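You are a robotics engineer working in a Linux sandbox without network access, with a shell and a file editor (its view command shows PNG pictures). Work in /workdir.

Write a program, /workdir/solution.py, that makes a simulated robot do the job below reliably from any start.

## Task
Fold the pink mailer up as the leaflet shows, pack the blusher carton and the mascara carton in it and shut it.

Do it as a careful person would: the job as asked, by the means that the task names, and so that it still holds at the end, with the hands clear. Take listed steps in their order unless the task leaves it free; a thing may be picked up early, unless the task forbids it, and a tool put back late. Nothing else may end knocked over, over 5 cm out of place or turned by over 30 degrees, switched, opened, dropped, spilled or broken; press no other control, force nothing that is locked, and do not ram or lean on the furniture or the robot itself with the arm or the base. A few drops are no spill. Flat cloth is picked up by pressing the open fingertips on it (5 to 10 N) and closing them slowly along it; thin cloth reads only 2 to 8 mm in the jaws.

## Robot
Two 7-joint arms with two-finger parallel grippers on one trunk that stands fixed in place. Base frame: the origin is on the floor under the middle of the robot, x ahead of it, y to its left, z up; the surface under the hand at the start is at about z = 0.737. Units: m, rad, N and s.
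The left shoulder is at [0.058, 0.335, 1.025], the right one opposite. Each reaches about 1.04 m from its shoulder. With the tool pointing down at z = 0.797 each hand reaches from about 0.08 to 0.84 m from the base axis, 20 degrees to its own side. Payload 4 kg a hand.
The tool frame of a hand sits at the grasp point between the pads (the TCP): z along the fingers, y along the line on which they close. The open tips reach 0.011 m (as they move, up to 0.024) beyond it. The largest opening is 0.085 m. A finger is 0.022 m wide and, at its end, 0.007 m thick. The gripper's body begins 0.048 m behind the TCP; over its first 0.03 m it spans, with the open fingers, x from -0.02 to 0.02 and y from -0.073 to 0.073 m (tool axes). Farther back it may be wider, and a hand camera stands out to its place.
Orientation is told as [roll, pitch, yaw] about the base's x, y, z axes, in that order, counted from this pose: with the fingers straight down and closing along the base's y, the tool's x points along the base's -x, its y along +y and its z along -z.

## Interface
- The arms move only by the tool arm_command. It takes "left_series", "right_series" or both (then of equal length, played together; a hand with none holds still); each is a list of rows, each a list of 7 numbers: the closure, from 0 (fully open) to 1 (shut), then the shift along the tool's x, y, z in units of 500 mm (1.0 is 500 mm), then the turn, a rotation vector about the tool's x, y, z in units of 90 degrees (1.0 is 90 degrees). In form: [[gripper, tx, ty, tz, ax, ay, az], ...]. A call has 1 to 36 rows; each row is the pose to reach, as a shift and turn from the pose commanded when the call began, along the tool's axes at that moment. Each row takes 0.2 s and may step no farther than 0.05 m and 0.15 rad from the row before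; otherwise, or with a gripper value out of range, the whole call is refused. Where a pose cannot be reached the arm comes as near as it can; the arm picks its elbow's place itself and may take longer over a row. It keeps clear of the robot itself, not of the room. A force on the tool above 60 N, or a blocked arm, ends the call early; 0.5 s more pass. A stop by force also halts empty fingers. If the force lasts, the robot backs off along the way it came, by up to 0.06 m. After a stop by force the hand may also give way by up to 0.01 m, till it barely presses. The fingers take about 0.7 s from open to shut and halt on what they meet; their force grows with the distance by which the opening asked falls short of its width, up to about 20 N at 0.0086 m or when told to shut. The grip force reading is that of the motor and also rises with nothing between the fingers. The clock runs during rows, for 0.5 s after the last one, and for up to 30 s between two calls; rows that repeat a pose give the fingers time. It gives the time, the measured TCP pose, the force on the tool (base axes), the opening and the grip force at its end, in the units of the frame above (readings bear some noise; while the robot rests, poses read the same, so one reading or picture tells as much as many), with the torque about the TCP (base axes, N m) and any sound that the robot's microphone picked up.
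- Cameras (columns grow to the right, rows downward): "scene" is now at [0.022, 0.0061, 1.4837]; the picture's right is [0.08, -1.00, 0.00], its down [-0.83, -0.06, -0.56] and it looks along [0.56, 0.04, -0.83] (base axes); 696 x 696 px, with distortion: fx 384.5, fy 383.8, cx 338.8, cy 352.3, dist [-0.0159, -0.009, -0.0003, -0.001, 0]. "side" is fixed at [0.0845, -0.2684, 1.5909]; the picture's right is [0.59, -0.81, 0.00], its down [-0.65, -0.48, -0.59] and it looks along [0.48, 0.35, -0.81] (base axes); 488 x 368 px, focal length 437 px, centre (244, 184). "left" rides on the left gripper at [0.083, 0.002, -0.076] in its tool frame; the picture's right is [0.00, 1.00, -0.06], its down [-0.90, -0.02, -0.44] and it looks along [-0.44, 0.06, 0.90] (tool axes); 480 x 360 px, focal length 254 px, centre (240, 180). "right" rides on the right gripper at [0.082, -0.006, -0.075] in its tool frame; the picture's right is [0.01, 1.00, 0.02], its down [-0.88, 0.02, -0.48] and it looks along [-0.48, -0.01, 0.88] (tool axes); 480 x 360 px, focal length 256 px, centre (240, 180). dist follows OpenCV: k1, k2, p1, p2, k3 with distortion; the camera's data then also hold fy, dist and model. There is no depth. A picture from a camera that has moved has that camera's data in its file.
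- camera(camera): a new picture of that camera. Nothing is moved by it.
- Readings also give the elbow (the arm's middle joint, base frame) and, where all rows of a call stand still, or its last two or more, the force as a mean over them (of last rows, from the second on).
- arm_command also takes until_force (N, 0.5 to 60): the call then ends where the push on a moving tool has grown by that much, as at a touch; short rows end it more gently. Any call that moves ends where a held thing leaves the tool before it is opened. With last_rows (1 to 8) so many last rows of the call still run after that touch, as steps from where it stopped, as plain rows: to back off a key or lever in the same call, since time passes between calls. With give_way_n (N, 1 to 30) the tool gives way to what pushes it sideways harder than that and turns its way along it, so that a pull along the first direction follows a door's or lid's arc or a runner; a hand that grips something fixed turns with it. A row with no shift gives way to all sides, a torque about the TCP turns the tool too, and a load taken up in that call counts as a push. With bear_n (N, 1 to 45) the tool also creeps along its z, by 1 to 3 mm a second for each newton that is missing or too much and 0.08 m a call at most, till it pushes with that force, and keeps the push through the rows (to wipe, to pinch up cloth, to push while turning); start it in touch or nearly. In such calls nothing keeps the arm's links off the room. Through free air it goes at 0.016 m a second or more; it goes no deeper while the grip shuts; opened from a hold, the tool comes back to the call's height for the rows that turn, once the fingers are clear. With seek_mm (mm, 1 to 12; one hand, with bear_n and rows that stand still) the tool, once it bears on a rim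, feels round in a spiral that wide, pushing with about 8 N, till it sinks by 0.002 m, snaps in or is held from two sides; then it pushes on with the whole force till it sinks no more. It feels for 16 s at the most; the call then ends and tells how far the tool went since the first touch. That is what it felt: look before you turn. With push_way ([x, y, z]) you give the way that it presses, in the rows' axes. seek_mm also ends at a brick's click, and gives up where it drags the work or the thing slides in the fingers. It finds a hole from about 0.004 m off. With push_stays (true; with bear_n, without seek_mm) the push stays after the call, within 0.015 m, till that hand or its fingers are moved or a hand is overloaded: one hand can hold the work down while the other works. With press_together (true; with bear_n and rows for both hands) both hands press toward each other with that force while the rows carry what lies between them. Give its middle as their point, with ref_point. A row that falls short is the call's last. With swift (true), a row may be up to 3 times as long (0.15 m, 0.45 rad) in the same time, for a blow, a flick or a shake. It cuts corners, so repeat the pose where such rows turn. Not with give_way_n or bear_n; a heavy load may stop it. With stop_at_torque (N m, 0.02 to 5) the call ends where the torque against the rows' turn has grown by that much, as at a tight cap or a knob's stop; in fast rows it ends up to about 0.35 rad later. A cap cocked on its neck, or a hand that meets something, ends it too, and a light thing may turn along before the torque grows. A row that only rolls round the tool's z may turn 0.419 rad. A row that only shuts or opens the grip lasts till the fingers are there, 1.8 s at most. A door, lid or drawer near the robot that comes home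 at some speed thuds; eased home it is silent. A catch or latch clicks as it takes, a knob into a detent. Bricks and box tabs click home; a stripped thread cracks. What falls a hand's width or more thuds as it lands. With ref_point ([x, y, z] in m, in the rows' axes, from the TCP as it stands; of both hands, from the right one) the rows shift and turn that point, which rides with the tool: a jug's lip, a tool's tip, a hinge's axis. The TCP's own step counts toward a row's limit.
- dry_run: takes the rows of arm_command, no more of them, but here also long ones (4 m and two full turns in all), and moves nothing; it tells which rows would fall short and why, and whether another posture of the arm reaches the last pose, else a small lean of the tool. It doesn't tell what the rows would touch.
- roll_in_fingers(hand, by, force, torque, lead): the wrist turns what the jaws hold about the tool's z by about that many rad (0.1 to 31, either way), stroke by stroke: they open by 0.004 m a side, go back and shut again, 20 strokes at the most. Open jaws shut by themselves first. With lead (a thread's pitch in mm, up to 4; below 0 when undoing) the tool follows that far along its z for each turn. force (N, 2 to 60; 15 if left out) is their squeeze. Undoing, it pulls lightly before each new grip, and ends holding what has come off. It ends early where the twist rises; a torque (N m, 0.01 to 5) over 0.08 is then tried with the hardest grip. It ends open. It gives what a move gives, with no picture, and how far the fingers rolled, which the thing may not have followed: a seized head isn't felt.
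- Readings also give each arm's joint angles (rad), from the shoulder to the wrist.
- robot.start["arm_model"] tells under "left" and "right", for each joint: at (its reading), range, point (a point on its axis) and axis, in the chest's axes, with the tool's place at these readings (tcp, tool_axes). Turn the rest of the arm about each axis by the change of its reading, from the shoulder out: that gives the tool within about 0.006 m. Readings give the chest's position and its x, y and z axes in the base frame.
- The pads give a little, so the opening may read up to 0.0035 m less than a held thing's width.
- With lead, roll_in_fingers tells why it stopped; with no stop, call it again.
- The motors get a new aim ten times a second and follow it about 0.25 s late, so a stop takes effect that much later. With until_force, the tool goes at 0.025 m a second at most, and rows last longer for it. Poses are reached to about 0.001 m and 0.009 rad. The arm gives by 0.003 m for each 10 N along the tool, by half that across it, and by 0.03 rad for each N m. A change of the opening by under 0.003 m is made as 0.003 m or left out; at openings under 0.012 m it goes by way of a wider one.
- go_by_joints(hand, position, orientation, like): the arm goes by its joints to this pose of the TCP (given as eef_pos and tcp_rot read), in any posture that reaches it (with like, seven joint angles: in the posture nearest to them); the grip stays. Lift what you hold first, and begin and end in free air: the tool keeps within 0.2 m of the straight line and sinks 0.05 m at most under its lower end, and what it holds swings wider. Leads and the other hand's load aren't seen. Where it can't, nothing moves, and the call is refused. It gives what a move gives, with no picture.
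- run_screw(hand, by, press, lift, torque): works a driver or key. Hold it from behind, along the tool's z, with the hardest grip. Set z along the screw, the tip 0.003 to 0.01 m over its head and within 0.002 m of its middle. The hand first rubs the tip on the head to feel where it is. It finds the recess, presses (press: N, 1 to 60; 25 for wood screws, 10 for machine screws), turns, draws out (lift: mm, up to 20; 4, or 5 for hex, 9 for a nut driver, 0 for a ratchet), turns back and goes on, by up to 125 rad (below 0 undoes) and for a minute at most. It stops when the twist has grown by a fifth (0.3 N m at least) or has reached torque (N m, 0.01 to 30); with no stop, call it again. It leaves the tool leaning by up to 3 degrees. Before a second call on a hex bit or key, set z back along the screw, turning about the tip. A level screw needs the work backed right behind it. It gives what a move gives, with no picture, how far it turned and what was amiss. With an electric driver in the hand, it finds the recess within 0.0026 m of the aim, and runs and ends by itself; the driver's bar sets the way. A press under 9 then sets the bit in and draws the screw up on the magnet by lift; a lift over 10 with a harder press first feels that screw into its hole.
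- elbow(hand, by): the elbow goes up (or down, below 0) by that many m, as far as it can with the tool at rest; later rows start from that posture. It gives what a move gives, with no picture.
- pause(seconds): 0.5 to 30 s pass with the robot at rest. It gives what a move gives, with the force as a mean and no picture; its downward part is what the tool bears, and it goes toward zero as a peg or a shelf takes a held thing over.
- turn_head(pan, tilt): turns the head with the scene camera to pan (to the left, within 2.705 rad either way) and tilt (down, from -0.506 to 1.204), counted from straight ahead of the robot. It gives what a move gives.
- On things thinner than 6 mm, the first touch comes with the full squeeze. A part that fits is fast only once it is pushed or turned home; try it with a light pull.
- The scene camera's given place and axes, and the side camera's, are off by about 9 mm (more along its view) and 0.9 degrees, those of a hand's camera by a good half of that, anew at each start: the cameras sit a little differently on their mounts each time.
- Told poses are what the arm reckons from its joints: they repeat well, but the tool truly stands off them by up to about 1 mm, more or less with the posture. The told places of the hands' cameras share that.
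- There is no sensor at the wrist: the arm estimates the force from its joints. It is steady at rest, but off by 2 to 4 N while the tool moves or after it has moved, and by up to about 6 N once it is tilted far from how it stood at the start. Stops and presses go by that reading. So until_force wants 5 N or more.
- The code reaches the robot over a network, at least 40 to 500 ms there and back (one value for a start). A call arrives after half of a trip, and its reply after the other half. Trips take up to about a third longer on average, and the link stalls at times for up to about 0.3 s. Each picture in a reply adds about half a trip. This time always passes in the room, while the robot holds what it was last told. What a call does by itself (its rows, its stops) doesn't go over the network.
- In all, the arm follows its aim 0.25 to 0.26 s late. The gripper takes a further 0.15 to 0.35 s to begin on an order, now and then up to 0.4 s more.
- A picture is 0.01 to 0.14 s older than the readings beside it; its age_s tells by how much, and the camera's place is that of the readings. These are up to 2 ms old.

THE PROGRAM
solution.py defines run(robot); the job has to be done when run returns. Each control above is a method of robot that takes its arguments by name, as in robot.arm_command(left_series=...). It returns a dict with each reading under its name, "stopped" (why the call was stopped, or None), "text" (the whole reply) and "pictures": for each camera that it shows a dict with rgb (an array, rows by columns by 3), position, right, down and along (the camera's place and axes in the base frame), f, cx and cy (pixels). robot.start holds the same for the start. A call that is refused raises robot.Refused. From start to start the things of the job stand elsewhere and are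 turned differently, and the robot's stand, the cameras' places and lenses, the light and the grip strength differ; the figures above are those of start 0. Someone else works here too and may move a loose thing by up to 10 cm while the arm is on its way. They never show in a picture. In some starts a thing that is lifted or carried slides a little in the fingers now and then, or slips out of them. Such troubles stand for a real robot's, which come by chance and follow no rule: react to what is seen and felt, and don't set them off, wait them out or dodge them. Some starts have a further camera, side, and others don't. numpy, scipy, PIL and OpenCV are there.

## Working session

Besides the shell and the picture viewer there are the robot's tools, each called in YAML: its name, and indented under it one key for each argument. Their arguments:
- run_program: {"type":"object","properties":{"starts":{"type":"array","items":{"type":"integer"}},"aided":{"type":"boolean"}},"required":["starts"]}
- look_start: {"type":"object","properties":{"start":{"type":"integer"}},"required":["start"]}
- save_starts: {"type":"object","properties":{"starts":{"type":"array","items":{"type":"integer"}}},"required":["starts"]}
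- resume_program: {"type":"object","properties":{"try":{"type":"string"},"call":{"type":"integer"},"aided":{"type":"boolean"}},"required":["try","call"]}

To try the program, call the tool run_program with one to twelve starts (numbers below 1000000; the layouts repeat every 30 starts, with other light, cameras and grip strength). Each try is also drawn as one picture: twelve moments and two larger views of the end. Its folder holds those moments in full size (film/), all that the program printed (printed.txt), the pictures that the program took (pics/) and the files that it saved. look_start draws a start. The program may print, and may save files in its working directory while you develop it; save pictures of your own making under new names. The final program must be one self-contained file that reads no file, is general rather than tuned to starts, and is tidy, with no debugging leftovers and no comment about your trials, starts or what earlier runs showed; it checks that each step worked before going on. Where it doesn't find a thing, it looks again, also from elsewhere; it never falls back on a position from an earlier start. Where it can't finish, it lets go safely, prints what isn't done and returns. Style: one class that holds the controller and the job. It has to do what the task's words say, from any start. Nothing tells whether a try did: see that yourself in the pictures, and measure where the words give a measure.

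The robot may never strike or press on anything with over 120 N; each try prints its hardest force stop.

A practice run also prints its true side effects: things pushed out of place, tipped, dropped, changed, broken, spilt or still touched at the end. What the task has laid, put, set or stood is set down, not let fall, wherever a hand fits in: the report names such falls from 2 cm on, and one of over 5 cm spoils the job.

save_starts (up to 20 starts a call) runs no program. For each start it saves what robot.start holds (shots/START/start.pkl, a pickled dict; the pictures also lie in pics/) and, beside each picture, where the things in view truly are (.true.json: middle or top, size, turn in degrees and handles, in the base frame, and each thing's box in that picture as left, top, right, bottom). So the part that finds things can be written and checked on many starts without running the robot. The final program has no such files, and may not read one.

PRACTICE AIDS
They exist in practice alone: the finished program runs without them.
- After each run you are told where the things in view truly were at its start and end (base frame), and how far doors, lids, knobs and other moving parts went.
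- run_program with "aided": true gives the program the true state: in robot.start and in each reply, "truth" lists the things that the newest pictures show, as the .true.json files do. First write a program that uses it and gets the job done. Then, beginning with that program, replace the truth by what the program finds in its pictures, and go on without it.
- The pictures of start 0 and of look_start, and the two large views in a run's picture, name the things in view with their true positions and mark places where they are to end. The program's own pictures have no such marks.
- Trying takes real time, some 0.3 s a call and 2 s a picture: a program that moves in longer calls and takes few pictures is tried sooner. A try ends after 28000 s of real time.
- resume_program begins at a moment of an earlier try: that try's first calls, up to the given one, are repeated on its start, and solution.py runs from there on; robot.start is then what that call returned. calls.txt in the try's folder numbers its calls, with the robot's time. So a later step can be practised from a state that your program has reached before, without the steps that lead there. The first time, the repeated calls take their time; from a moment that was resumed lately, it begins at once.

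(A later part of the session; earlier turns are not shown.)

run_program:
  starts: [31,33,37,9,10,11,12,14,15,46,18,19]
  aided: true

```text
start 31: the program ran to its end; ended at 740 s after 326 calls; force stops 0; side effects: none; picture: runs/041_start31/film.png
truly, at the start (base frame, m): pink mailer middle [0.374, 0.126, 0.742], turned -76.0 degrees; blusher carton middle [0.535, -0.281, 0.749], turned -93.0 degrees; pink mailer inside top [0.378, 0.127, 0.744], turned -76.0 degrees; mascara carton middle [0.506, 0.375, 0.75], turned -100.0 degrees; pink mailer right inner wall middle [0.419, -0.058, 0.742], turned to -0.0 degrees (shut 90.0, open 0.0); pink mailer left lid wing middle [0.51, 0.262, 0.742], turned to 0.0 degrees (shut 90.0, open 0.0); pink mailer right wall top middle [0.411, -0.025, 0.742], turned to -0.0 degrees (shut 90.0, open 0.0); pink mailer left back ear middle [0.428, 0.25, 0.742], turned to 0.0 degrees (shut 90.0, open 0.0); pink mailer right outer wall middle [0.403, 0.009, 0.742], turned to -0.0 degrees (shut 90.0, open 0.0); pink mailer right back ear middle [0.479, 0.041, 0.742], turned to 0.0 degrees (shut 90.0, open 0.0); pink mailer right front ear middle [0.32, 0.002, 0.742], turned to -0.0 degrees (shut 90.0, open 0.0); pink mailer lid middle [0.534, 0.165, 0.742], turned to -0.0 degrees (shut 90.0, open 0.0); pink mailer left inner wall middle [0.329, 0.309, 0.742], turned to -0.0 degrees (shut 90.0, open 0.0); pink mailer tuck flap middle [0.609, 0.184, 0.742], turned to -0.0 degrees (shut 90.0, open 0.0); pink mailer left wall top middle [0.337, 0.276, 0.742], turned to -0.0 degrees (shut 90.0, open 0.0); pink mailer left outer wall middle [0.345, 0.242, 0.742], turned to -0.0 degrees (shut 90.0, open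 0.0)
truly, at the end (base frame, m): pink mailer middle [0.413, 0.031, 0.742], turned -87.0 degrees; blusher carton middle [0.406, 0.029, 0.752], turned -87.0 degrees; pink mailer inside top [0.416, 0.031, 0.744], turned -87.0 degrees; mascara carton middle [0.445, 0.031, 0.753], turned -87.0 degrees; pink mailer right wall top middle [0.417, -0.054, 0.805], turned to 94.4 degrees (shut 90.0, open 0.0); pink mailer left wall top middle [0.408, 0.116, 0.805], turned to 93.5 degrees (shut 90.0, open 0.0); pink mailer right outer wall middle [0.417, -0.058, 0.774], turned to 89.6 degrees (shut 90.0, open 0.0); pink mailer left outer wall middle [0.408, 0.119, 0.774], turned to 89.6 degrees (shut 90.0, open 0.0); pink mailer right lid wing middle [0.418, -0.045, 0.78], turned to 93.5 degrees (shut 90.0, open 0.0); pink mailer left lid wing middle [0.41, 0.106, 0.78], turned to 92.8 degrees (shut 90.0, open 0.0); pink mailer right inner wall middle [0.417, -0.051, 0.774], turned to 85.0 degrees (shut 90.0, open 0.0); pink mailer left inner wall middle [0.408, 0.112, 0.774], turned to 85.9 degrees (shut 90.0, open 0.0); pink mailer right back ear middle [0.445, -0.053, 0.772], turned to 89.5 degrees (shut 90.0, open 0.0); pink mailer right front ear middle [0.388, -0.056, 0.773], turned to 89.4 degrees (shut 90.0, open 0.0); pink mailer left back ear middle [0.436, 0.117, 0.772], turned to 89.5 degrees (shut 90.0, open 0.0); pink mailer left front ear middle [0.379, 0.114, 0.773], turned to 89.4 degrees (shut 90.0, open 0.0)
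truly, parts that move: pink mailer right inner wall turns from 90 (shut) to 0 (open) degrees: -0 at the start, -0 to 110.3 on the way, 85 at the end; pink mailer left lid wing turns from 90 (shut) to 0 (open) degrees: 0 at the start, -1 to 159.9 on the way, 92.8 at the end; pink mailer right wall top turns from 90 (shut) to 0 (open) degrees: -0 at the start, -0 to 98.9 on the way, 94.4 at the end; pink mailer left back ear turns from 90 (shut) to 0 (open) degrees: 0 at the start, -54.3 to 149.8 on the way, 89.5 at the end; pink mailer right outer wall turns from 90 (shut) to 0 (open) degrees: -0 at the start, -0 to 90.4 on the way, 89.6 at the end; pink mailer right back ear turns from 90 (shut) to 0 (open) degrees: 0 at the start, -54.3 to 149.9 on the way, 89.5 at the end; pink mailer right front ear turns from 90 (shut) to 0 (open) degrees: -0 at the start, -43.1 to 150.6 on the way, 89.4 at the end; pink mailer lid turns from 90 (shut) to 0 (open) degrees: -0 at the start, -63.7 to 91.5 on the way, 91.5 at the end
The mailer is folded, packed and shut.

start 33: the program ran to its end; ended at 732 s after 345 calls; force stops 0; side effects: none; picture: runs/041_start33/film.png
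truly, at the start (base frame, m): pink mailer middle [0.385, -0.13, 0.732], turned -73.0 degrees; blusher carton middle [0.567, -0.378, 0.739], turned -86.0 degrees; pink mailer inside top [0.388, -0.129, 0.733], turned -73.0 degrees; mascara carton middle [0.535, 0.204, 0.739], turned -18.0 degrees; pink mailer left wall top middle [0.34, 0.018, 0.732], turned to -0.0 degrees (shut 90.0, open 0.0); pink mailer left outer wall middle [0.35, -0.015, 0.732], turned to -0.0 degrees (shut 90.0, open 0.0); pink mailer left inner wall middle [0.33, 0.05, 0.732], turned to -0.0 degrees (shut 90.0, open 0.0); pink mailer left back ear middle [0.431, -0.004, 0.732], turned to 0.0 degrees (shut 90.0, open 0.0); pink mailer left front ear middle [0.275, -0.051, 0.732], turned to -0.0 degrees (shut 90.0, open 0.0); pink mailer left lid wing middle [0.513, 0.013, 0.732], turned to 0.0 degrees (shut 90.0, open 0.0); pink mailer right inner wall middle [0.439, -0.311, 0.732], turned to -0.0 degrees (shut 90.0, open 0.0); pink mailer right wall top middle [0.429, -0.279, 0.732], turned to -0.0 degrees (shut 90.0, open 0.0); pink mailer right outer wall middle [0.419, -0.245, 0.732], turned to -0.0 degrees (shut 90.0, open 0.0); pink mailer back wall middle [0.464, -0.106, 0.732], turned to -0.0 degrees (shut 90.0, open 0.0); pink mailer right back ear middle [0.494, -0.21, 0.732], turned to 0.0 degrees (shut 90.0, open 0.0); pink mailer right front ear middle [0.338, -0.257, 0.732], turned to -0.0 degrees (shut 90.0, open 0.0)
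truly, at the end (base frame, m): pink mailer middle [0.422, -0.047, 0.732], turned -92.0 degrees; blusher carton middle [0.416, -0.048, 0.742], turned -92.0 degrees; pink mailer inside top [0.426, -0.047, 0.733], turned -92.0 degrees; mascara carton middle [0.455, -0.051, 0.742], turned -92.0 degrees; pink mailer right wall top middle [0.42, -0.132, 0.794], turned to 93.1 degrees (shut 90.0, open 0.0); pink mailer left wall top middle [0.425, 0.038, 0.794], turned to 94.0 degrees (shut 90.0, open 0.0); pink mailer right outer wall middle [0.42, -0.135, 0.763], turned to 89.6 degrees (shut 90.0, open 0.0); pink mailer right lid wing middle [0.422, -0.123, 0.769], turned to 92.6 degrees (shut 90.0, open 0.0); pink mailer right inner wall middle [0.42, -0.128, 0.764], turned to 86.2 degrees (shut 90.0, open 0.0); pink mailer right back ear middle [0.448, -0.133, 0.761], turned to 89.5 degrees (shut 90.0, open 0.0); pink mailer right front ear middle [0.391, -0.131, 0.762], turned to 89.4 degrees (shut 90.0, open 0.0); pink mailer left outer wall middle [0.425, 0.042, 0.763], turned to 89.6 degrees (shut 90.0, open 0.0); pink mailer left lid wing middle [0.426, 0.028, 0.769], turned to 94.6 degrees (shut 90.0, open 0.0); pink mailer left inner wall middle [0.425, 0.034, 0.763], turned to 85.4 degrees (shut 90.0, open 0.0); pink mailer left front ear middle [0.396, 0.039, 0.762], turned to 89.4 degrees (shut 90.0, open 0.0); pink mailer left back ear middle [0.453, 0.037, 0.761], turned to 89.5 degrees (shut 90.0, open 0.0)
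truly, parts that move: pink mailer left wall top turns from 90 (shut) to 0 (open) degrees: -0 at the start, -0 to 99 on the way, 94 at the end; pink mailer left outer wall turns from 90 (shut) to 0 (open) degrees: -0 at the start, -0 to 90.5 on the way, 89.6 at the end; pink mailer left inner wall turns from 90 (shut) to 0 (open) degrees: -0 at the start, -0 to 106.6 on the way, 85.4 at the end; pink mailer left back ear turns from 90 (shut) to 0 (open) degrees: 0 at the start, -45.6 to 153.1 on the way, 89.5 at the end; pink mailer left front ear turns from 90 (shut) to 0 (open) degrees: -0 at the start, -43.8 to 147.9 on the way, 89.4 at the end; pink mailer left lid wing turns from 90 (shut) to 0 (open) degrees: 0 at the start, 0 to 163.7 on the way, 94.6 at the end; pink mailer right inner wall turns from 90 (shut) to 0 (open) degrees: -0 at the start, -0 to 106.8 on the way, 86.2 at the end; pink mailer right wall top turns from 90 (shut) to 0 (open) degrees: -0 at the start, -0 to 98.6 on the way, 93.1 at the end
Setback: the blusher is no longer where it was seen.
The mailer is folded, packed and shut.

start 37: the program ran to its end; ended at 628 s after 324 calls; force stops 0; side effects: none; picture: runs/041_start37/film.png
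truly, at the start (base frame, m): pink mailer middle [0.413, 0.0, 0.733], turned -85.0 degrees; blusher carton middle [0.576, -0.409, 0.74], turned -77.0 degrees; pink mailer inside top [0.417, 0.0, 0.734], turned -85.0 degrees; mascara carton middle [0.556, 0.193, 0.74], turned 144.0 degrees; pink mailer right inner wall middle [0.429, -0.188, 0.733], turned to -0.0 degrees (shut 90.0, open 0.0); pink mailer right wall top middle [0.426, -0.154, 0.733], turned to -0.0 degrees (shut 90.0, open 0.0); pink mailer right back ear middle [0.504, -0.1, 0.733], turned to 0.0 degrees (shut 90.0, open 0.0); pink mailer right outer wall middle [0.423, -0.12, 0.733], turned to -0.0 degrees (shut 90.0, open 0.0); pink mailer left wall top middle [0.399, 0.154, 0.733], turned to -0.0 degrees (shut 90.0, open 0.0); pink mailer right lid wing middle [0.585, -0.085, 0.733], turned to 0.0 degrees (shut 90.0, open 0.0); pink mailer left outer wall middle [0.402, 0.12, 0.733], turned to -0.0 degrees (shut 90.0, open 0.0); pink mailer left inner wall middle [0.396, 0.188, 0.733], turned to -0.0 degrees (shut 90.0, open 0.0); pink mailer left back ear middle [0.485, 0.114, 0.733], turned to 0.0 degrees (shut 90.0, open 0.0); pink mailer right front ear middle [0.341, -0.114, 0.733], turned to -0.0 degrees (shut 90.0, open 0.0); pink mailer left front ear middle [0.322, 0.1, 0.733], turned to -0.0 degrees (shut 90.0, open 0.0); pink mailer left lid wing middle [0.568, 0.114, 0.733], turned to 0.0 degrees (shut 90.0, open 0.0)
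truly, at the end (base frame, m): pink mailer middle [0.451, -0.022, 0.733], turned -91.0 degrees; blusher carton middle [0.441, -0.024, 0.743], turned 89.0 degrees; pink mailer inside top [0.455, -0.022, 0.734], turned -91.0 degrees; mascara carton middle [0.487, -0.02, 0.743], turned 89.0 degrees; pink mailer left wall top middle [0.452, 0.063, 0.796], turned to 94.2 degrees (shut 90.0, open 0.0); pink mailer right wall top middle [0.449, -0.107, 0.796], turned to 93.6 degrees (shut 90.0, open 0.0); pink mailer left outer wall middle [0.452, 0.066, 0.765], turned to 89.6 degrees (shut 90.0, open 0.0); pink mailer right outer wall middle [0.449, -0.111, 0.765], turned to 89.6 degrees (shut 90.0, open 0.0); pink mailer left lid wing middle [0.454, 0.053, 0.771], turned to 93.6 degrees (shut 90.0, open 0.0); pink mailer right lid wing middle [0.451, -0.099, 0.77], turned to 89.5 degrees (shut 90.0, open 0.0); pink mailer left inner wall middle [0.452, 0.059, 0.765], turned to 85.2 degrees (shut 90.0, open 0.0); pink mailer right inner wall middle [0.449, -0.103, 0.765], turned to 85.7 degrees (shut 90.0, open 0.0); pink mailer left back ear middle [0.48, 0.063, 0.762], turned to 89.5 degrees (shut 90.0, open 0.0); pink mailer left front ear middle [0.423, 0.064, 0.763], turned to 89.4 degrees (shut 90.0, open 0.0); pink mailer right front ear middle [0.42, -0.107, 0.763], turned to 89.4 degrees (shut 90.0, open 0.0); pink mailer right back ear middle [0.477, -0.108, 0.762], turned to 89.5 degrees (shut 90.0, open 0.0)
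truly, parts that move: pink mailer right inner wall turns from 90 (shut) to 0 (open) degrees: -0 at the start, -0 to 107.2 on the way, 85.7 at the end; pink mailer right wall top turns from 90 (shut) to 0 (open) degrees: -0 at the start, -0 to 98.6 on the way, 93.6 at the end; pink mailer right back ear turns from 90 (shut) to 0 (open) degrees: 0 at the start, -49 to 146 on the way, 89.5 at the end; pink mailer right outer wall turns from 90 (shut) to 0 (open) degrees: -0 at the start, -0 to 90.4 on the way, 89.6 at the end; pink mailer left wall top turns from 90 (shut) to 0 (open) degrees: -0 at the start, -0 to 98.4 on the way, 94.2 at the end; pink mailer right lid wing turns from 90 (shut) to 0 (open) degrees: 0 at the start, -1.1 to 155.5 on the way, 89.5 at the end; pink mailer left outer wall turns from 90 (shut) to 0 (open) degrees: -0 at the start, -0 to 90.5 on the way, 89.6 at the end; pink mailer left inner wall turns from 90 (shut) to 0 (open) degrees: -0 at the start, -0 to 110.3 on the way, 85.2 at the end
The mailer is folded, packed and shut.

start 9: the program ran to its end; ended at 684 s after 364 calls; force stops 0; side effects: none; picture: runs/041_start9/film.png
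truly, at the start (base frame, m): pink mailer middle [0.461, 0.049, 0.746], turned -84.0 degrees; blusher carton middle [0.636, -0.319, 0.753], turned -85.0 degrees; pink mailer inside top [0.465, 0.05, 0.748], turned -84.0 degrees; mascara carton middle [0.609, 0.329, 0.754], turned 21.0 degrees; pink mailer right inner wall middle [0.48, -0.138, 0.746], turned to -0.0 degrees (shut 90.0, open 0.0); pink mailer right wall top middle [0.477, -0.105, 0.746], turned to -0.0 degrees (shut 90.0, open 0.0); pink mailer right outer wall middle [0.473, -0.07, 0.746], turned to -0.0 degrees (shut 90.0, open 0.0); pink mailer right back ear middle [0.553, -0.049, 0.746], turned to 0.0 degrees (shut 90.0, open 0.0); pink mailer right front ear middle [0.391, -0.066, 0.746], turned to -0.0 degrees (shut 90.0, open 0.0); pink mailer left inner wall middle [0.443, 0.237, 0.746], turned to -0.0 degrees (shut 90.0, open 0.0); pink mailer left wall top middle [0.446, 0.204, 0.746], turned to -0.0 degrees (shut 90.0, open 0.0); pink mailer right lid wing middle [0.635, -0.034, 0.746], turned to 0.0 degrees (shut 90.0, open 0.0); pink mailer left outer wall middle [0.449, 0.169, 0.746], turned to -0.0 degrees (shut 90.0, open 0.0); pink mailer left back ear middle [0.532, 0.165, 0.746], turned to 0.0 degrees (shut 90.0, open 0.0); ribbed beaker middle [0.598, -0.467, 0.82], turned -47.0 degrees; pink mailer left front ear middle [0.369, 0.148, 0.746], turned to -0.0 degrees (shut 90.0, open 0.0)
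truly, at the end (base frame, m): pink mailer middle [0.501, 0.041, 0.746], turned -89.0 degrees; blusher carton middle [0.489, 0.041, 0.756], turned -89.0 degrees; pink mailer inside top [0.505, 0.041, 0.748], turned -89.0 degrees; mascara carton middle [0.537, 0.044, 0.757], turned 92.0 degrees; pink mailer left wall top middle [0.499, 0.127, 0.809], turned to 92.0 degrees (shut 90.0, open 0.0); pink mailer right wall top middle [0.503, -0.044, 0.809], turned to 94.2 degrees (shut 90.0, open 0.0); pink mailer left outer wall middle [0.499, 0.13, 0.778], turned to 89.6 degrees (shut 90.0, open 0.0); pink mailer left lid wing middle [0.5, 0.118, 0.784], turned to 90.6 degrees (shut 90.0, open 0.0); pink mailer left inner wall middle [0.499, 0.123, 0.778], turned to 87.3 degrees (shut 90.0, open 0.0); pink mailer left back ear middle [0.527, 0.127, 0.776], turned to 89.5 degrees (shut 90.0, open 0.0); pink mailer left front ear middle [0.469, 0.126, 0.776], turned to 89.4 degrees (shut 90.0, open 0.0); pink mailer right outer wall middle [0.503, -0.047, 0.778], turned to 89.6 degrees (shut 90.0, open 0.0); pink mailer right lid wing middle [0.504, -0.035, 0.784], turned to 91.1 degrees (shut 90.0, open 0.0); pink mailer right inner wall middle [0.502, -0.04, 0.778], turned to 85.1 degrees (shut 90.0, open 0.0); pink mailer right back ear middle [0.531, -0.043, 0.776], turned to 89.5 degrees (shut 90.0, open 0.0); pink mailer right front ear middle [0.473, -0.044, 0.776], turned to 89.4 degrees (shut 90.0, open 0.0)
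truly, parts that move: pink mailer right inner wall turns from 90 (shut) to 0 (open) degrees: -0 at the start, -0 to 109.3 on the way, 85.1 at the end; pink mailer right wall top turns from 90 (shut) to 0 (open) degrees: -0 at the start, -0 to 98.7 on the way, 94.2 at the end; pink mailer right outer wall turns from 90 (shut) to 0 (open) degrees: -0 at the start, -0 to 90.4 on the way, 89.6 at the end; pink mailer right back ear turns from 90 (shut) to 0 (open) degrees: 0 at the start, -50.7 to 148.2 on the way, 89.5 at the end; pink mailer right front ear turns from 90 (shut) to 0 (open) degrees: -0 at the start, -25.3 to 152.4 on the way, 89.4 at the end; pink mailer left inner wall turns from 90 (shut) to 0 (open) degrees: -0 at the start, -0 to 110.3 on the way, 87.3 at the end; pink mailer left wall top turns from 90 (shut) to 0 (open) degrees: -0 at the start, -0 to 98.2 on the way, 92 at the end; pink mailer right lid wing turns from 90 (shut) to 0 (open) degrees: 0 at the start, 0 to 157.1 on the way, 91.1 at the end
Setback: the carton slipped out of the fingers.
The mailer is folded, packed and shut.

start 10: the program ran to its end; ended at 639 s after 337 calls; force stops 0; side effects: none; picture: runs/041_start10/film.png
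truly, at the start (base frame, m): pink mailer middle [0.396, 0.054, 0.737], turned -101.0 degrees; blusher carton middle [0.479, -0.329, 0.744], turned -115.0 degrees; pink mailer inside top [0.4, 0.053, 0.738], turned -101.0 degrees; mascara carton middle [0.555, 0.286, 0.744], turned -141.0 degrees; pink mailer right lid wing middle [0.539, -0.076, 0.737], turned to 0.0 degrees (shut 90.0, open 0.0); pink mailer left inner wall middle [0.432, 0.239, 0.737], turned to -0.0 degrees (shut 90.0, open 0.0); pink mailer left wall top middle [0.426, 0.206, 0.737], turned to -0.0 degrees (shut 90.0, open 0.0); pink mailer right back ear middle [0.456, -0.067, 0.737], turned to 0.0 degrees (shut 90.0, open 0.0); pink mailer left outer wall middle [0.419, 0.171, 0.737], turned to -0.0 degrees (shut 90.0, open 0.0); pink mailer left back ear middle [0.497, 0.144, 0.737], turned to 0.0 degrees (shut 90.0, open 0.0); pink mailer right inner wall middle [0.361, -0.132, 0.737], turned to -0.0 degrees (shut 90.0, open 0.0); pink mailer right wall top middle [0.367, -0.099, 0.737], turned to -0.0 degrees (shut 90.0, open 0.0); pink mailer right outer wall middle [0.374, -0.064, 0.737], turned to -0.0 degrees (shut 90.0, open 0.0); pink mailer left lid wing middle [0.577, 0.121, 0.737], turned to 0.0 degrees (shut 90.0, open 0.0); pink mailer left front ear middle [0.337, 0.175, 0.737], turned to -0.0 degrees (shut 90.0, open 0.0); pink mailer lid middle [0.558, 0.022, 0.737], turned to -0.0 degrees (shut 90.0, open 0.0)
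truly, at the end (base frame, m): pink mailer middle [0.418, 0.041, 0.737], turned -87.0 degrees; blusher carton middle [0.411, 0.042, 0.747], turned -86.0 degrees; pink mailer inside top [0.422, 0.041, 0.738], turned -87.0 degrees; mascara carton middle [0.456, 0.043, 0.747], turned -87.0 degrees; pink mailer left wall top middle [0.413, 0.126, 0.8], turned to 92.9 degrees (shut 90.0, open 0.0); pink mailer right wall top middle [0.423, -0.044, 0.8], turned to 94.5 degrees (shut 90.0, open 0.0); pink mailer left outer wall middle [0.413, 0.129, 0.769], turned to 89.6 degrees (shut 90.0, open 0.0); pink mailer right outer wall middle [0.423, -0.048, 0.769], turned to 89.6 degrees (shut 90.0, open 0.0); pink mailer right lid wing middle [0.424, -0.036, 0.774], turned to 90.0 degrees (shut 90.0, open 0.0); pink mailer left lid wing middle [0.415, 0.116, 0.775], turned to 93.8 degrees (shut 90.0, open 0.0); pink mailer left back ear middle [0.441, 0.127, 0.766], turned to 89.5 degrees (shut 90.0, open 0.0); pink mailer left inner wall middle [0.413, 0.122, 0.769], turned to 86.4 degrees (shut 90.0, open 0.0); pink mailer right inner wall middle [0.423, -0.04, 0.769], turned to 84.9 degrees (shut 90.0, open 0.0); pink mailer right front ear middle [0.394, -0.046, 0.767], turned to 89.4 degrees (shut 90.0, open 0.0); pink mailer right back ear middle [0.451, -0.042, 0.766], turned to 89.5 degrees (shut 90.0, open 0.0); pink mailer left front ear middle [0.384, 0.124, 0.767], turned to 89.4 degrees (shut 90.0, open 0.0)
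truly, parts that move: pink mailer right lid wing turns from 90 (shut) to 0 (open) degrees: 0 at the start, 0 to 156 on the way, 90 at the end; pink mailer left inner wall turns from 90 (shut) to 0 (open) degrees: -0 at the start, -0 to 108.6 on the way, 86.4 at the end; pink mailer left wall top turns from 90 (shut) to 0 (open) degrees: -0 at the start, -0 to 98 on the way, 92.9 at the end; pink mailer right back ear turns from 90 (shut) to 0 (open) degrees: 0 at the start, -48 to 148.5 on the way, 89.5 at the end; pink mailer left outer wall turns from 90 (shut) to 0 (open) degrees: -0 at the start, -0 to 90.4 on the way, 89.6 at the end; pink mailer left back ear turns from 90 (shut) to 0 (open) degrees: 0 at the start, -48 to 149.1 on the way, 89.5 at the end; pink mailer right inner wall turns from 90 (shut) to 0 (open) degrees: -0 at the start, -0 to 108.7 on the way, 84.9 at the end; pink mailer right wall top turns from 90 (shut) to 0 (open) degrees: -0 at the start, -0 to 98.8 on the way, 94.5 at the end
The mailer is folded, packed and shut.

start 11: the program ran to its end; ended at 679 s after 328 calls; force stops 0; side effects: none; picture: runs/041_start11/film.png
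truly, at the start (base frame, m): pink mailer middle [0.321, 0.032, 0.732], turned -93.0 degrees; blusher carton middle [0.475, -0.291, 0.739], turned -76.0 degrees; pink mailer inside top [0.325, 0.032, 0.734], turned -93.0 degrees; mascara carton middle [0.515, 0.34, 0.74], turned 5.0 degrees; pink mailer right lid wing middle [0.48, -0.076, 0.732], turned to 0.0 degrees (shut 90.0, open 0.0); mailer leaflet middle [0.758, -0.094, 0.863], turned -81.0 degrees; pink mailer right back ear middle [0.397, -0.079, 0.732], turned to 0.0 degrees (shut 90.0, open 0.0); pink mailer left inner wall middle [0.33, 0.221, 0.732], turned to -0.0 degrees (shut 90.0, open 0.0); pink mailer tuck flap middle [0.563, 0.02, 0.732], turned to -0.0 degrees (shut 90.0, open 0.0); pink mailer lid middle [0.485, 0.024, 0.732], turned to -0.0 degrees (shut 90.0, open 0.0); pink mailer right inner wall middle [0.312, -0.157, 0.732], turned to -0.0 degrees (shut 90.0, open 0.0); pink mailer left back ear middle [0.408, 0.136, 0.732], turned to 0.0 degrees (shut 90.0, open 0.0); pink mailer right wall top middle [0.314, -0.123, 0.732], turned to -0.0 degrees (shut 90.0, open 0.0); pink mailer left wall top middle [0.329, 0.187, 0.732], turned to -0.0 degrees (shut 90.0, open 0.0); pink mailer left lid wing middle [0.49, 0.124, 0.732], turned to 0.0 degrees (shut 90.0, open 0.0); pink mailer right outer wall middle [0.315, -0.088, 0.732], turned to -0.0 degrees (shut 90.0, open 0.0)
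truly, at the end (base frame, m): pink mailer middle [0.418, 0.038, 0.732], turned -86.0 degrees; blusher carton middle [0.411, 0.036, 0.742], turned -86.0 degrees; pink mailer inside top [0.422, 0.038, 0.734], turned -86.0 degrees; mascara carton middle [0.448, 0.039, 0.743], turned 94.0 degrees; pink mailer left wall top middle [0.413, 0.123, 0.795], turned to 92.9 degrees (shut 90.0, open 0.0); pink mailer right wall top middle [0.423, -0.048, 0.795], turned to 94.0 degrees (shut 90.0, open 0.0); pink mailer left outer wall middle [0.412, 0.126, 0.764], turned to 89.6 degrees (shut 90.0, open 0.0); pink mailer left lid wing middle [0.415, 0.113, 0.77], turned to 94.2 degrees (shut 90.0, open 0.0); pink mailer left inner wall middle [0.413, 0.119, 0.764], turned to 86.4 degrees (shut 90.0, open 0.0); pink mailer left back ear middle [0.441, 0.124, 0.762], turned to 89.5 degrees (shut 90.0, open 0.0); pink mailer left front ear middle [0.383, 0.121, 0.762], turned to 89.4 degrees (shut 90.0, open 0.0); pink mailer right outer wall middle [0.424, -0.051, 0.764], turned to 89.6 degrees (shut 90.0, open 0.0); pink mailer right lid wing middle [0.424, -0.039, 0.77], turned to 90.9 degrees (shut 90.0, open 0.0); pink mailer right inner wall middle [0.423, -0.044, 0.764], turned to 85.3 degrees (shut 90.0, open 0.0); pink mailer right front ear middle [0.394, -0.049, 0.762], turned to 89.4 degrees (shut 90.0, open 0.0); pink mailer right back ear middle [0.452, -0.046, 0.762], turned to 89.5 degrees (shut 90.0, open 0.0)
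truly, parts that move: pink mailer right lid wing turns from 90 (shut) to 0 (open) degrees: 0 at the start, 0 to 156.9 on the way, 90.9 at the end; pink mailer right back ear turns from 90 (shut) to 0 (open) degrees: 0 at the start, -56.6 to 149.6 on the way, 89.5 at the end; pink mailer left inner wall turns from 90 (shut) to 0 (open) degrees: -0 at the start, -0 to 108.5 on the way, 86.4 at the end; pink mailer tuck flap turns from 90 (shut) to 0 (open) degrees: -0 at the start, -0 to 110.9 on the way, 88.1 at the end; pink mailer lid turns from 90 (shut) to 0 (open) degrees: -0 at the start, -65 to 91.5 on the way, 91.5 at the end; pink mailer right inner wall turns from 90 (shut) to 0 (open) degrees: -0 at the start, -0 to 108.7 on the way, 85.3 at the end; pink mailer left back ear turns from 90 (shut) to 0 (open) degrees: 0 at the start, -56.6 to 150.2 on the way, 89.5 at the end; pink mailer right wall top turns from 90 (shut) to 0 (open) degrees: -0 at the start, -0 to 98.8 on the way, 94 at the end
The mailer is folded, packed and shut.

start 12: the program ran to its end; ended at 641 s after 330 calls; force stops 0; side effects: none; picture: runs/041_start12/film.png
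truly, at the start (base frame, m): pink mailer middle [0.462, 0.017, 0.737], turned -70.0 degrees; blusher carton middle [0.612, -0.263, 0.745], turned -97.0 degrees; pink mailer inside top [0.466, 0.019, 0.739], turned -70.0 degrees; mascara carton middle [0.551, 0.308, 0.745], turned 167.0 degrees; pink mailer right inner wall middle [0.526, -0.161, 0.737], turned to -0.0 degrees (shut 90.0, open 0.0); pink mailer right wall top middle [0.514, -0.129, 0.737], turned to -0.0 degrees (shut 90.0, open 0.0); pink mailer right outer wall middle [0.503, -0.096, 0.737], turned to -0.0 degrees (shut 90.0, open 0.0); pink mailer right front ear middle [0.422, -0.111, 0.737], turned to -0.0 degrees (shut 90.0, open 0.0); pink mailer right back ear middle [0.575, -0.057, 0.737], turned to 0.0 degrees (shut 90.0, open 0.0); pink mailer left inner wall middle [0.399, 0.195, 0.737], turned to -0.0 degrees (shut 90.0, open 0.0); pink mailer left back ear middle [0.503, 0.146, 0.737], turned to 0.0 degrees (shut 90.0, open 0.0); pink mailer left wall top middle [0.411, 0.163, 0.737], turned to -0.0 degrees (shut 90.0, open 0.0); pink mailer right lid wing middle [0.651, -0.022, 0.737], turned to 0.0 degrees (shut 90.0, open 0.0); pink mailer front wall middle [0.385, -0.01, 0.737], turned to 0.0 degrees (shut 90.0, open 0.0); pink mailer left lid wing middle [0.584, 0.167, 0.737], turned to 0.0 degrees (shut 90.0, open 0.0); pink mailer left outer wall middle [0.422, 0.13, 0.737], turned to -0.0 degrees (shut 90.0, open 0.0)
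truly, at the end (base frame, m): pink mailer middle [0.498, 0.034, 0.737], turned -88.0 degrees; blusher carton middle [0.492, 0.033, 0.748], turned -88.0 degrees; pink mailer inside top [0.502, 0.034, 0.739], turned -88.0 degrees; mascara carton middle [0.532, 0.036, 0.748], turned 92.0 degrees; pink mailer right wall top middle [0.502, -0.052, 0.8], turned to 94.3 degrees (shut 90.0, open 0.0); pink mailer left wall top middle [0.495, 0.119, 0.8], turned to 92.9 degrees (shut 90.0, open 0.0); pink mailer left outer wall middle [0.495, 0.122, 0.769], turned to 89.6 degrees (shut 90.0, open 0.0); pink mailer right outer wall middle [0.502, -0.055, 0.769], turned to 89.6 degrees (shut 90.0, open 0.0); pink mailer left lid wing middle [0.497, 0.11, 0.775], turned to 91.2 degrees (shut 90.0, open 0.0); pink mailer right lid wing middle [0.503, -0.042, 0.775], turned to 92.5 degrees (shut 90.0, open 0.0); pink mailer left inner wall middle [0.495, 0.115, 0.769], turned to 86.4 degrees (shut 90.0, open 0.0); pink mailer right inner wall middle [0.502, -0.048, 0.769], turned to 85.0 degrees (shut 90.0, open 0.0); pink mailer right back ear middle [0.53, -0.05, 0.767], turned to 89.5 degrees (shut 90.0, open 0.0); pink mailer left back ear middle [0.523, 0.12, 0.767], turned to 89.5 degrees (shut 90.0, open 0.0); pink mailer left front ear middle [0.466, 0.117, 0.768], turned to 89.4 degrees (shut 90.0, open 0.0); pink mailer right front ear middle [0.473, -0.053, 0.768], turned to 89.4 degrees (shut 90.0, open 0.0)
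truly, parts that move: pink mailer right inner wall turns from 90 (shut) to 0 (open) degrees: -0 at the start, -0 to 109 on the way, 85 at the end; pink mailer right wall top turns from 90 (shut) to 0 (open) degrees: -0 at the start, -0 to 98.9 on the way, 94.3 at the end; pink mailer right outer wall turns from 90 (shut) to 0 (open) degrees: -0 at the start, -0 to 90.5 on the way, 89.6 at the end; pink mailer right front ear turns from 90 (shut) to 0 (open) degrees: -0 at the start, -27.9 to 151.9 on the way, 89.4 at the end; pink mailer right back ear turns from 90 (shut) to 0 (open) degrees: 0 at the start, -52.6 to 148.3 on the way, 89.5 at the end; pink mailer left inner wall turns from 90 (shut) to 0 (open) degrees: -0 at the start, -0 to 108.7 on the way, 86.4 at the end; pink mailer left back ear turns from 90 (shut) to 0 (open) degrees: 0 at the start, -52.6 to 149.1 on the way, 89.5 at the end; pink mailer left wall top turns from 90 (shut) to 0 (open) degrees: -0 at the start, -0 to 98.7 on the way, 92.9 at the end
The mailer is folded, packed and shut.

start 14: the program ran to its end; ended at 769 s after 391 calls; force stops 0; side effects: none; picture: runs/041_start14/film.png
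truly, at the start (base frame, m): pink mailer middle [0.435, -0.013, 0.745], turned -71.0 degrees; blusher carton middle [0.586, -0.261, 0.752], turned -117.0 degrees; pink mailer inside top [0.438, -0.012, 0.747], turned -71.0 degrees; mascara carton middle [0.591, 0.28, 0.753], turned -67.0 degrees; pink mailer left back ear middle [0.477, 0.115, 0.745], turned to 0.0 degrees (shut 90.0, open 0.0); pink mailer left lid wing middle [0.557, 0.135, 0.745], turned to 0.0 degrees (shut 90.0, open 0.0); pink mailer left inner wall middle [0.373, 0.165, 0.745], turned to -0.0 degrees (shut 90.0, open 0.0); pink mailer left wall top middle [0.384, 0.133, 0.745], turned to -0.0 degrees (shut 90.0, open 0.0); pink mailer right inner wall middle [0.496, -0.192, 0.745], turned to -0.0 degrees (shut 90.0, open 0.0); pink mailer right wall top middle [0.485, -0.16, 0.745], turned to -0.0 degrees (shut 90.0, open 0.0); pink mailer left outer wall middle [0.395, 0.1, 0.745], turned to -0.0 degrees (shut 90.0, open 0.0); pink mailer right outer wall middle [0.474, -0.127, 0.745], turned to -0.0 degrees (shut 90.0, open 0.0); pink mailer right front ear middle [0.392, -0.141, 0.745], turned to -0.0 degrees (shut 90.0, open 0.0); pink mailer right back ear middle [0.547, -0.088, 0.745], turned to 0.0 degrees (shut 90.0, open 0.0); pink mailer lid middle [0.59, 0.04, 0.745], turned to -0.0 degrees (shut 90.0, open 0.0); pink mailer back wall middle [0.513, 0.014, 0.745], turned to -0.0 degrees (shut 90.0, open 0.0)
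truly, at the end (base frame, m): pink mailer middle [0.46, 0.002, 0.745], turned -90.0 degrees; blusher carton middle [0.451, 0.001, 0.755], turned -90.0 degrees; pink mailer inside top [0.464, 0.002, 0.747], turned -90.0 degrees; mascara carton middle [0.49, -0.001, 0.756], turned -90.0 degrees; pink mailer left wall top middle [0.46, 0.087, 0.808], turned to 92.2 degrees (shut 90.0, open 0.0); pink mailer right wall top middle [0.459, -0.083, 0.808], turned to 94.3 degrees (shut 90.0, open 0.0); pink mailer left outer wall middle [0.46, 0.09, 0.777], turned to 89.6 degrees (shut 90.0, open 0.0); pink mailer right outer wall middle [0.459, -0.087, 0.777], turned to 89.6 degrees (shut 90.0, open 0.0); pink mailer left lid wing middle [0.461, 0.078, 0.783], turned to 92.3 degrees (shut 90.0, open 0.0); pink mailer right lid wing middle [0.461, -0.075, 0.783], turned to 90.7 degrees (shut 90.0, open 0.0); pink mailer left inner wall middle [0.46, 0.083, 0.777], turned to 87.2 degrees (shut 90.0, open 0.0); pink mailer right inner wall middle [0.459, -0.08, 0.777], turned to 85.1 degrees (shut 90.0, open 0.0); pink mailer left back ear middle [0.488, 0.087, 0.775], turned to 89.5 degrees (shut 90.0, open 0.0); pink mailer left front ear middle [0.431, 0.087, 0.775], turned to 89.4 degrees (shut 90.0, open 0.0); pink mailer right back ear middle [0.488, -0.083, 0.775], turned to 89.5 degrees (shut 90.0, open 0.0); pink mailer right front ear middle [0.43, -0.083, 0.775], turned to 89.4 degrees (shut 90.0, open 0.0)
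truly, parts that move: pink mailer left back ear turns from 90 (shut) to 0 (open) degrees: 0 at the start, -49.3 to 148.9 on the way, 89.5 at the end; pink mailer left lid wing turns from 90 (shut) to 0 (open) degrees: 0 at the start, -0.7 to 159.5 on the way, 92.3 at the end; pink mailer left inner wall turns from 90 (shut) to 0 (open) degrees: -0 at the start, -0 to 111.1 on the way, 87.2 at the end; pink mailer left wall top turns from 90 (shut) to 0 (open) degrees: -0 at the start, -0 to 98 on the way, 92.2 at the end; pink mailer right inner wall turns from 90 (shut) to 0 (open) degrees: -0 at the start, -0 to 110.6 on the way, 85.1 at the end; pink mailer right wall top turns from 90 (shut) to 0 (open) degrees: -0 at the start, -0 to 98.9 on the way, 94.3 at the end; pink mailer left outer wall turns from 90 (shut) to 0 (open) degrees: -0 at the start, -0 to 90.4 on the way, 89.6 at the end; pink mailer right outer wall turns from 90 (shut) to 0 (open) degrees: -0 at the start, -0 to 90.4 on the way, 89.6 at the end
Setback: the blusher did not go down into the mailer.
Setback: the blusher did not go down into the mailer.
The mailer is folded, packed and shut.

start 15: the program ran to its end; ended at 652 s after 330 calls; force stops 0; side effects: none; picture: runs/041_start15/film.png
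truly, at the start (base frame, m): pink mailer middle [0.478, 0.052, 0.744], turned -65.0 degrees; blusher carton middle [0.664, -0.337, 0.752], turned -76.0 degrees; pink mailer inside top [0.482, 0.053, 0.746], turned -65.0 degrees; mascara carton middle [0.667, 0.31, 0.752], turned -106.0 degrees; pink mailer left back ear middle [0.507, 0.183, 0.744], turned to 0.0 degrees (shut 90.0, open 0.0); pink mailer left wall top middle [0.413, 0.192, 0.744], turned to -0.0 degrees (shut 90.0, open 0.0); pink mailer left lid wing middle [0.585, 0.211, 0.744], turned to 0.0 degrees (shut 90.0, open 0.0); pink mailer left outer wall middle [0.428, 0.161, 0.744], turned to -0.0 degrees (shut 90.0, open 0.0); pink mailer left inner wall middle [0.399, 0.223, 0.744], turned to -0.0 degrees (shut 90.0, open 0.0); pink mailer back wall middle [0.554, 0.086, 0.744], turned to -0.0 degrees (shut 90.0, open 0.0); pink mailer lid middle [0.627, 0.12, 0.744], turned to -0.0 degrees (shut 90.0, open 0.0); pink mailer left front ear middle [0.359, 0.115, 0.744], turned to -0.0 degrees (shut 90.0, open 0.0); pink mailer tuck flap middle [0.698, 0.153, 0.744], turned to -0.0 degrees (shut 90.0, open 0.0); pink mailer front wall middle [0.403, 0.017, 0.744], turned to 0.0 degrees (shut 90.0, open 0.0); pink mailer right back ear middle [0.597, -0.012, 0.744], turned to 0.0 degrees (shut 90.0, open 0.0); pink mailer right lid wing middle [0.669, 0.029, 0.744], turned to 0.0 degrees (shut 90.0, open 0.0)
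truly, at the end (base frame, m): pink mailer middle [0.506, 0.045, 0.744], turned -86.0 degrees; blusher carton middle [0.498, 0.047, 0.755], turned -85.0 degrees; pink mailer inside top [0.51, 0.045, 0.746], turned -86.0 degrees; mascara carton middle [0.54, 0.048, 0.755], turned -85.0 degrees; pink mailer right wall top middle [0.512, -0.04, 0.807], turned to 94.5 degrees (shut 90.0, open 0.0); pink mailer left wall top middle [0.5, 0.13, 0.807], turned to 92.7 degrees (shut 90.0, open 0.0); pink mailer right outer wall middle [0.512, -0.043, 0.776], turned to 89.6 degrees (shut 90.0, open 0.0); pink mailer right lid wing middle [0.513, -0.031, 0.782], turned to 92.8 degrees (shut 90.0, open 0.0); pink mailer left outer wall middle [0.5, 0.133, 0.776], turned to 89.6 degrees (shut 90.0, open 0.0); pink mailer right inner wall middle [0.512, -0.036, 0.776], turned to 84.9 degrees (shut 90.0, open 0.0); pink mailer left lid wing middle [0.502, 0.121, 0.782], turned to 91.8 degrees (shut 90.0, open 0.0); pink mailer right back ear middle [0.54, -0.038, 0.774], turned to 89.5 degrees (shut 90.0, open 0.0); pink mailer right front ear middle [0.483, -0.042, 0.775], turned to 89.4 degrees (shut 90.0, open 0.0); pink mailer left inner wall middle [0.5, 0.126, 0.776], turned to 86.7 degrees (shut 90.0, open 0.0); pink mailer left back ear middle [0.528, 0.132, 0.774], turned to 89.5 degrees (shut 90.0, open 0.0); pink mailer left front ear middle [0.471, 0.128, 0.775], turned to 89.4 degrees (shut 90.0, open 0.0)
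truly, parts that move: pink mailer left back ear turns from 90 (shut) to 0 (open) degrees: 0 at the start, -50.6 to 147.6 on the way, 89.5 at the end; pink mailer left wall top turns from 90 (shut) to 0 (open) degrees: -0 at the start, -0 to 97.7 on the way, 92.7 at the end; pink mailer left lid wing turns from 90 (shut) to 0 (open) degrees: 0 at the start, -1.3 to 159 on the way, 91.8 at the end; pink mailer left outer wall turns from 90 (shut) to 0 (open) degrees: -0 at the start, -0 to 90.4 on the way, 89.6 at the end; pink mailer left inner wall turns from 90 (shut) to 0 (open) degrees: -0 at the start, -0 to 109.2 on the way, 86.7 at the end; pink mailer back wall turns from 90 (shut) to 0 (open) degrees: -0 at the start, -0 to 152.6 on the way, 89.7 at the end; pink mailer lid turns from 90 (shut) to 0 (open) degrees: -0 at the start, -62.3 to 91.5 on the way, 91.4 at the end; pink mailer left front ear turns from 90 (shut) to 0 (open) degrees: -0 at the start, -27.9 to 148.2 on the way, 89.4 at the end
The mailer is folded, packed and shut.

start 46: the program ran to its end; ended at 1000 s after 456 calls; force stops 0; side effects: none; picture: runs/041_start46/film.png
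truly, at the start (base frame, m): pink mailer middle [0.38, 0.098, 0.735], turned -59.0 degrees; blusher carton middle [0.58, -0.208, 0.743], turned -86.0 degrees; pink mailer inside top [0.383, 0.1, 0.737], turned -59.0 degrees; mascara carton middle [0.554, 0.386, 0.743], turned -63.0 degrees; pink mailer right inner wall middle [0.478, -0.064, 0.735], turned to -0.0 degrees (shut 90.0, open 0.0); pink mailer right wall top middle [0.46, -0.035, 0.735], turned to -0.0 degrees (shut 90.0, open 0.0); pink mailer left lid wing middle [0.468, 0.268, 0.735], turned to 0.0 degrees (shut 90.0, open 0.0); pink mailer right outer wall middle [0.442, -0.005, 0.735], turned to -0.0 degrees (shut 90.0, open 0.0); pink mailer right back ear middle [0.505, 0.048, 0.735], turned to 0.0 degrees (shut 90.0, open 0.0); pink mailer tuck flap middle [0.587, 0.223, 0.735], turned to -0.0 degrees (shut 90.0, open 0.0); pink mailer right front ear middle [0.366, -0.037, 0.735], turned to -0.0 degrees (shut 90.0, open 0.0); pink mailer left back ear middle [0.394, 0.232, 0.735], turned to 0.0 degrees (shut 90.0, open 0.0); pink mailer lid middle [0.52, 0.183, 0.735], turned to -0.0 degrees (shut 90.0, open 0.0); pink mailer right lid wing middle [0.572, 0.097, 0.735], turned to 0.0 degrees (shut 90.0, open 0.0); pink mailer back wall middle [0.451, 0.141, 0.735], turned to -0.0 degrees (shut 90.0, open 0.0); pink mailer left inner wall middle [0.282, 0.259, 0.735], turned to -0.0 degrees (shut 90.0, open 0.0)
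truly, at the end (base frame, m): pink mailer middle [0.421, 0.047, 0.735], turned -91.0 degrees; blusher carton middle [0.413, 0.047, 0.746], turned -90.0 degrees; pink mailer inside top [0.425, 0.047, 0.737], turned -91.0 degrees; mascara carton middle [0.455, 0.048, 0.746], turned -90.0 degrees; pink mailer left wall top middle [0.422, 0.132, 0.798], turned to 91.8 degrees (shut 90.0, open 0.0); pink mailer right wall top middle [0.42, -0.038, 0.798], turned to 94.5 degrees (shut 90.0, open 0.0); pink mailer left outer wall middle [0.422, 0.136, 0.767], turned to 89.6 degrees (shut 90.0, open 0.0); pink mailer left lid wing middle [0.423, 0.124, 0.773], turned to 90.7 degrees (shut 90.0, open 0.0); pink mailer left inner wall middle [0.422, 0.129, 0.768], turned to 87.5 degrees (shut 90.0, open 0.0); pink mailer left front ear middle [0.393, 0.133, 0.766], turned to 89.4 degrees (shut 90.0, open 0.0); pink mailer left back ear middle [0.45, 0.132, 0.765], turned to 89.5 degrees (shut 90.0, open 0.0); pink mailer right outer wall middle [0.42, -0.041, 0.767], turned to 89.6 degrees (shut 90.0, open 0.0); pink mailer right lid wing middle [0.422, -0.03, 0.773], turned to 90.5 degrees (shut 90.0, open 0.0); pink mailer right inner wall middle [0.42, -0.034, 0.767], turned to 84.8 degrees (shut 90.0, open 0.0); pink mailer right back ear middle [0.448, -0.038, 0.765], turned to 89.5 degrees (shut 90.0, open 0.0); pink mailer right front ear middle [0.391, -0.038, 0.766], turned to 89.4 degrees (shut 90.0, open 0.0)
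truly, parts that move: pink mailer right inner wall turns from 90 (shut) to 0 (open) degrees: -0 at the start, -0 to 108 on the way, 84.8 at the end; pink mailer right wall top turns from 90 (shut) to 0 (open) degrees: -0 at the start, -0 to 98.3 on the way, 94.5 at the end; pink mailer left lid wing turns from 90 (shut) to 0 (open) degrees: 0 at the start, -0.3 to 157.1 on the way, 90.7 at the end; pink mailer right outer wall turns from 90 (shut) to 0 (open) degrees: -0 at the start, -0 to 90.4 on the way, 89.6 at the end; pink mailer right back ear turns from 90 (shut) to 0 (open) degrees: 0 at the start, -44.3 to 146.6 on the way, 89.5 at the end; pink mailer tuck flap turns from 90 (shut) to 0 (open) degrees: -0 at the start, -0 to 106.5 on the way, 88.1 at the end; pink mailer right front ear turns from 90 (shut) to 0 (open) degrees: -0 at the start, -25.5 to 153 on the way, 89.4 at the end; pink mailer left back ear turns from 90 (shut) to 0 (open) degrees: 0 at the start, -44.3 to 148.4 on the way, 89.5 at the end
Setback: the fold did not take.
Setback: the fold did not take.
Setback: the fold did not take.
Setback: the fold did not take.
Setback: the fold did not take.
Setback: the carton slipped out of the fingers.
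The mailer is folded, packed and shut.

start 18: the program ran to its end; ended at 674 s after 336 calls; force stops 0; side effects: none; picture: runs/041_start18/film.png
truly, at the start (base frame, m): pink mailer middle [0.404, -0.059, 0.75], turned -92.0 degrees; blusher carton middle [0.593, -0.36, 0.757], turned -52.0 degrees; pink mailer inside top [0.408, -0.059, 0.752], turned -92.0 degrees; mascara carton middle [0.501, 0.312, 0.758], turned 134.0 degrees; pink mailer right back ear middle [0.483, -0.169, 0.75], turned to 0.0 degrees (shut 90.0, open 0.0); pink mailer right lid wing middle [0.565, -0.164, 0.75], turned to 0.0 degrees (shut 90.0, open 0.0); pink mailer right wall top middle [0.4, -0.214, 0.75], turned to -0.0 degrees (shut 90.0, open 0.0); pink mailer left inner wall middle [0.409, 0.129, 0.75], turned to -0.0 degrees (shut 90.0, open 0.0); pink mailer right outer wall middle [0.401, -0.179, 0.75], turned to -0.0 degrees (shut 90.0, open 0.0); pink mailer right inner wall middle [0.399, -0.248, 0.75], turned to -0.0 degrees (shut 90.0, open 0.0); pink mailer left wall top middle [0.408, 0.096, 0.75], turned to -0.0 degrees (shut 90.0, open 0.0); pink mailer left back ear middle [0.488, 0.046, 0.75], turned to 0.0 degrees (shut 90.0, open 0.0); pink mailer left lid wing middle [0.571, 0.036, 0.75], turned to 0.0 degrees (shut 90.0, open 0.0); pink mailer back wall middle [0.487, -0.062, 0.75], turned to -0.0 degrees (shut 90.0, open 0.0); pink mailer left outer wall middle [0.407, 0.061, 0.75], turned to -0.0 degrees (shut 90.0, open 0.0); pink mailer lid middle [0.568, -0.064, 0.75], turned to -0.0 degrees (shut 90.0, open 0.0)
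truly, at the end (base frame, m): pink mailer middle [0.43, -0.041, 0.75], turned -90.0 degrees; blusher carton middle [0.422, -0.044, 0.76], turned 90.0 degrees; pink mailer inside top [0.434, -0.041, 0.752], turned -90.0 degrees; mascara carton middle [0.467, -0.043, 0.761], turned 90.0 degrees; pink mailer right wall top middle [0.43, -0.126, 0.813], turned to 93.3 degrees (shut 90.0, open 0.0); pink mailer left wall top middle [0.43, 0.044, 0.813], turned to 94.1 degrees (shut 90.0, open 0.0); pink mailer right outer wall middle [0.43, -0.13, 0.782], turned to 89.6 degrees (shut 90.0, open 0.0); pink mailer right lid wing middle [0.432, -0.117, 0.788], turned to 92.5 degrees (shut 90.0, open 0.0); pink mailer right inner wall middle [0.43, -0.123, 0.782], turned to 86.1 degrees (shut 90.0, open 0.0); pink mailer right back ear middle [0.458, -0.126, 0.78], turned to 89.5 degrees (shut 90.0, open 0.0); pink mailer right front ear middle [0.401, -0.126, 0.781], turned to 89.4 degrees (shut 90.0, open 0.0); pink mailer left outer wall middle [0.43, 0.047, 0.782], turned to 89.6 degrees (shut 90.0, open 0.0); pink mailer left lid wing middle [0.431, 0.035, 0.788], turned to 90.8 degrees (shut 90.0, open 0.0); pink mailer left inner wall middle [0.43, 0.04, 0.782], turned to 85.3 degrees (shut 90.0, open 0.0); pink mailer left back ear middle [0.458, 0.044, 0.78], turned to 89.5 degrees (shut 90.0, open 0.0); pink mailer left front ear middle [0.4, 0.044, 0.781], turned to 89.4 degrees (shut 90.0, open 0.0)
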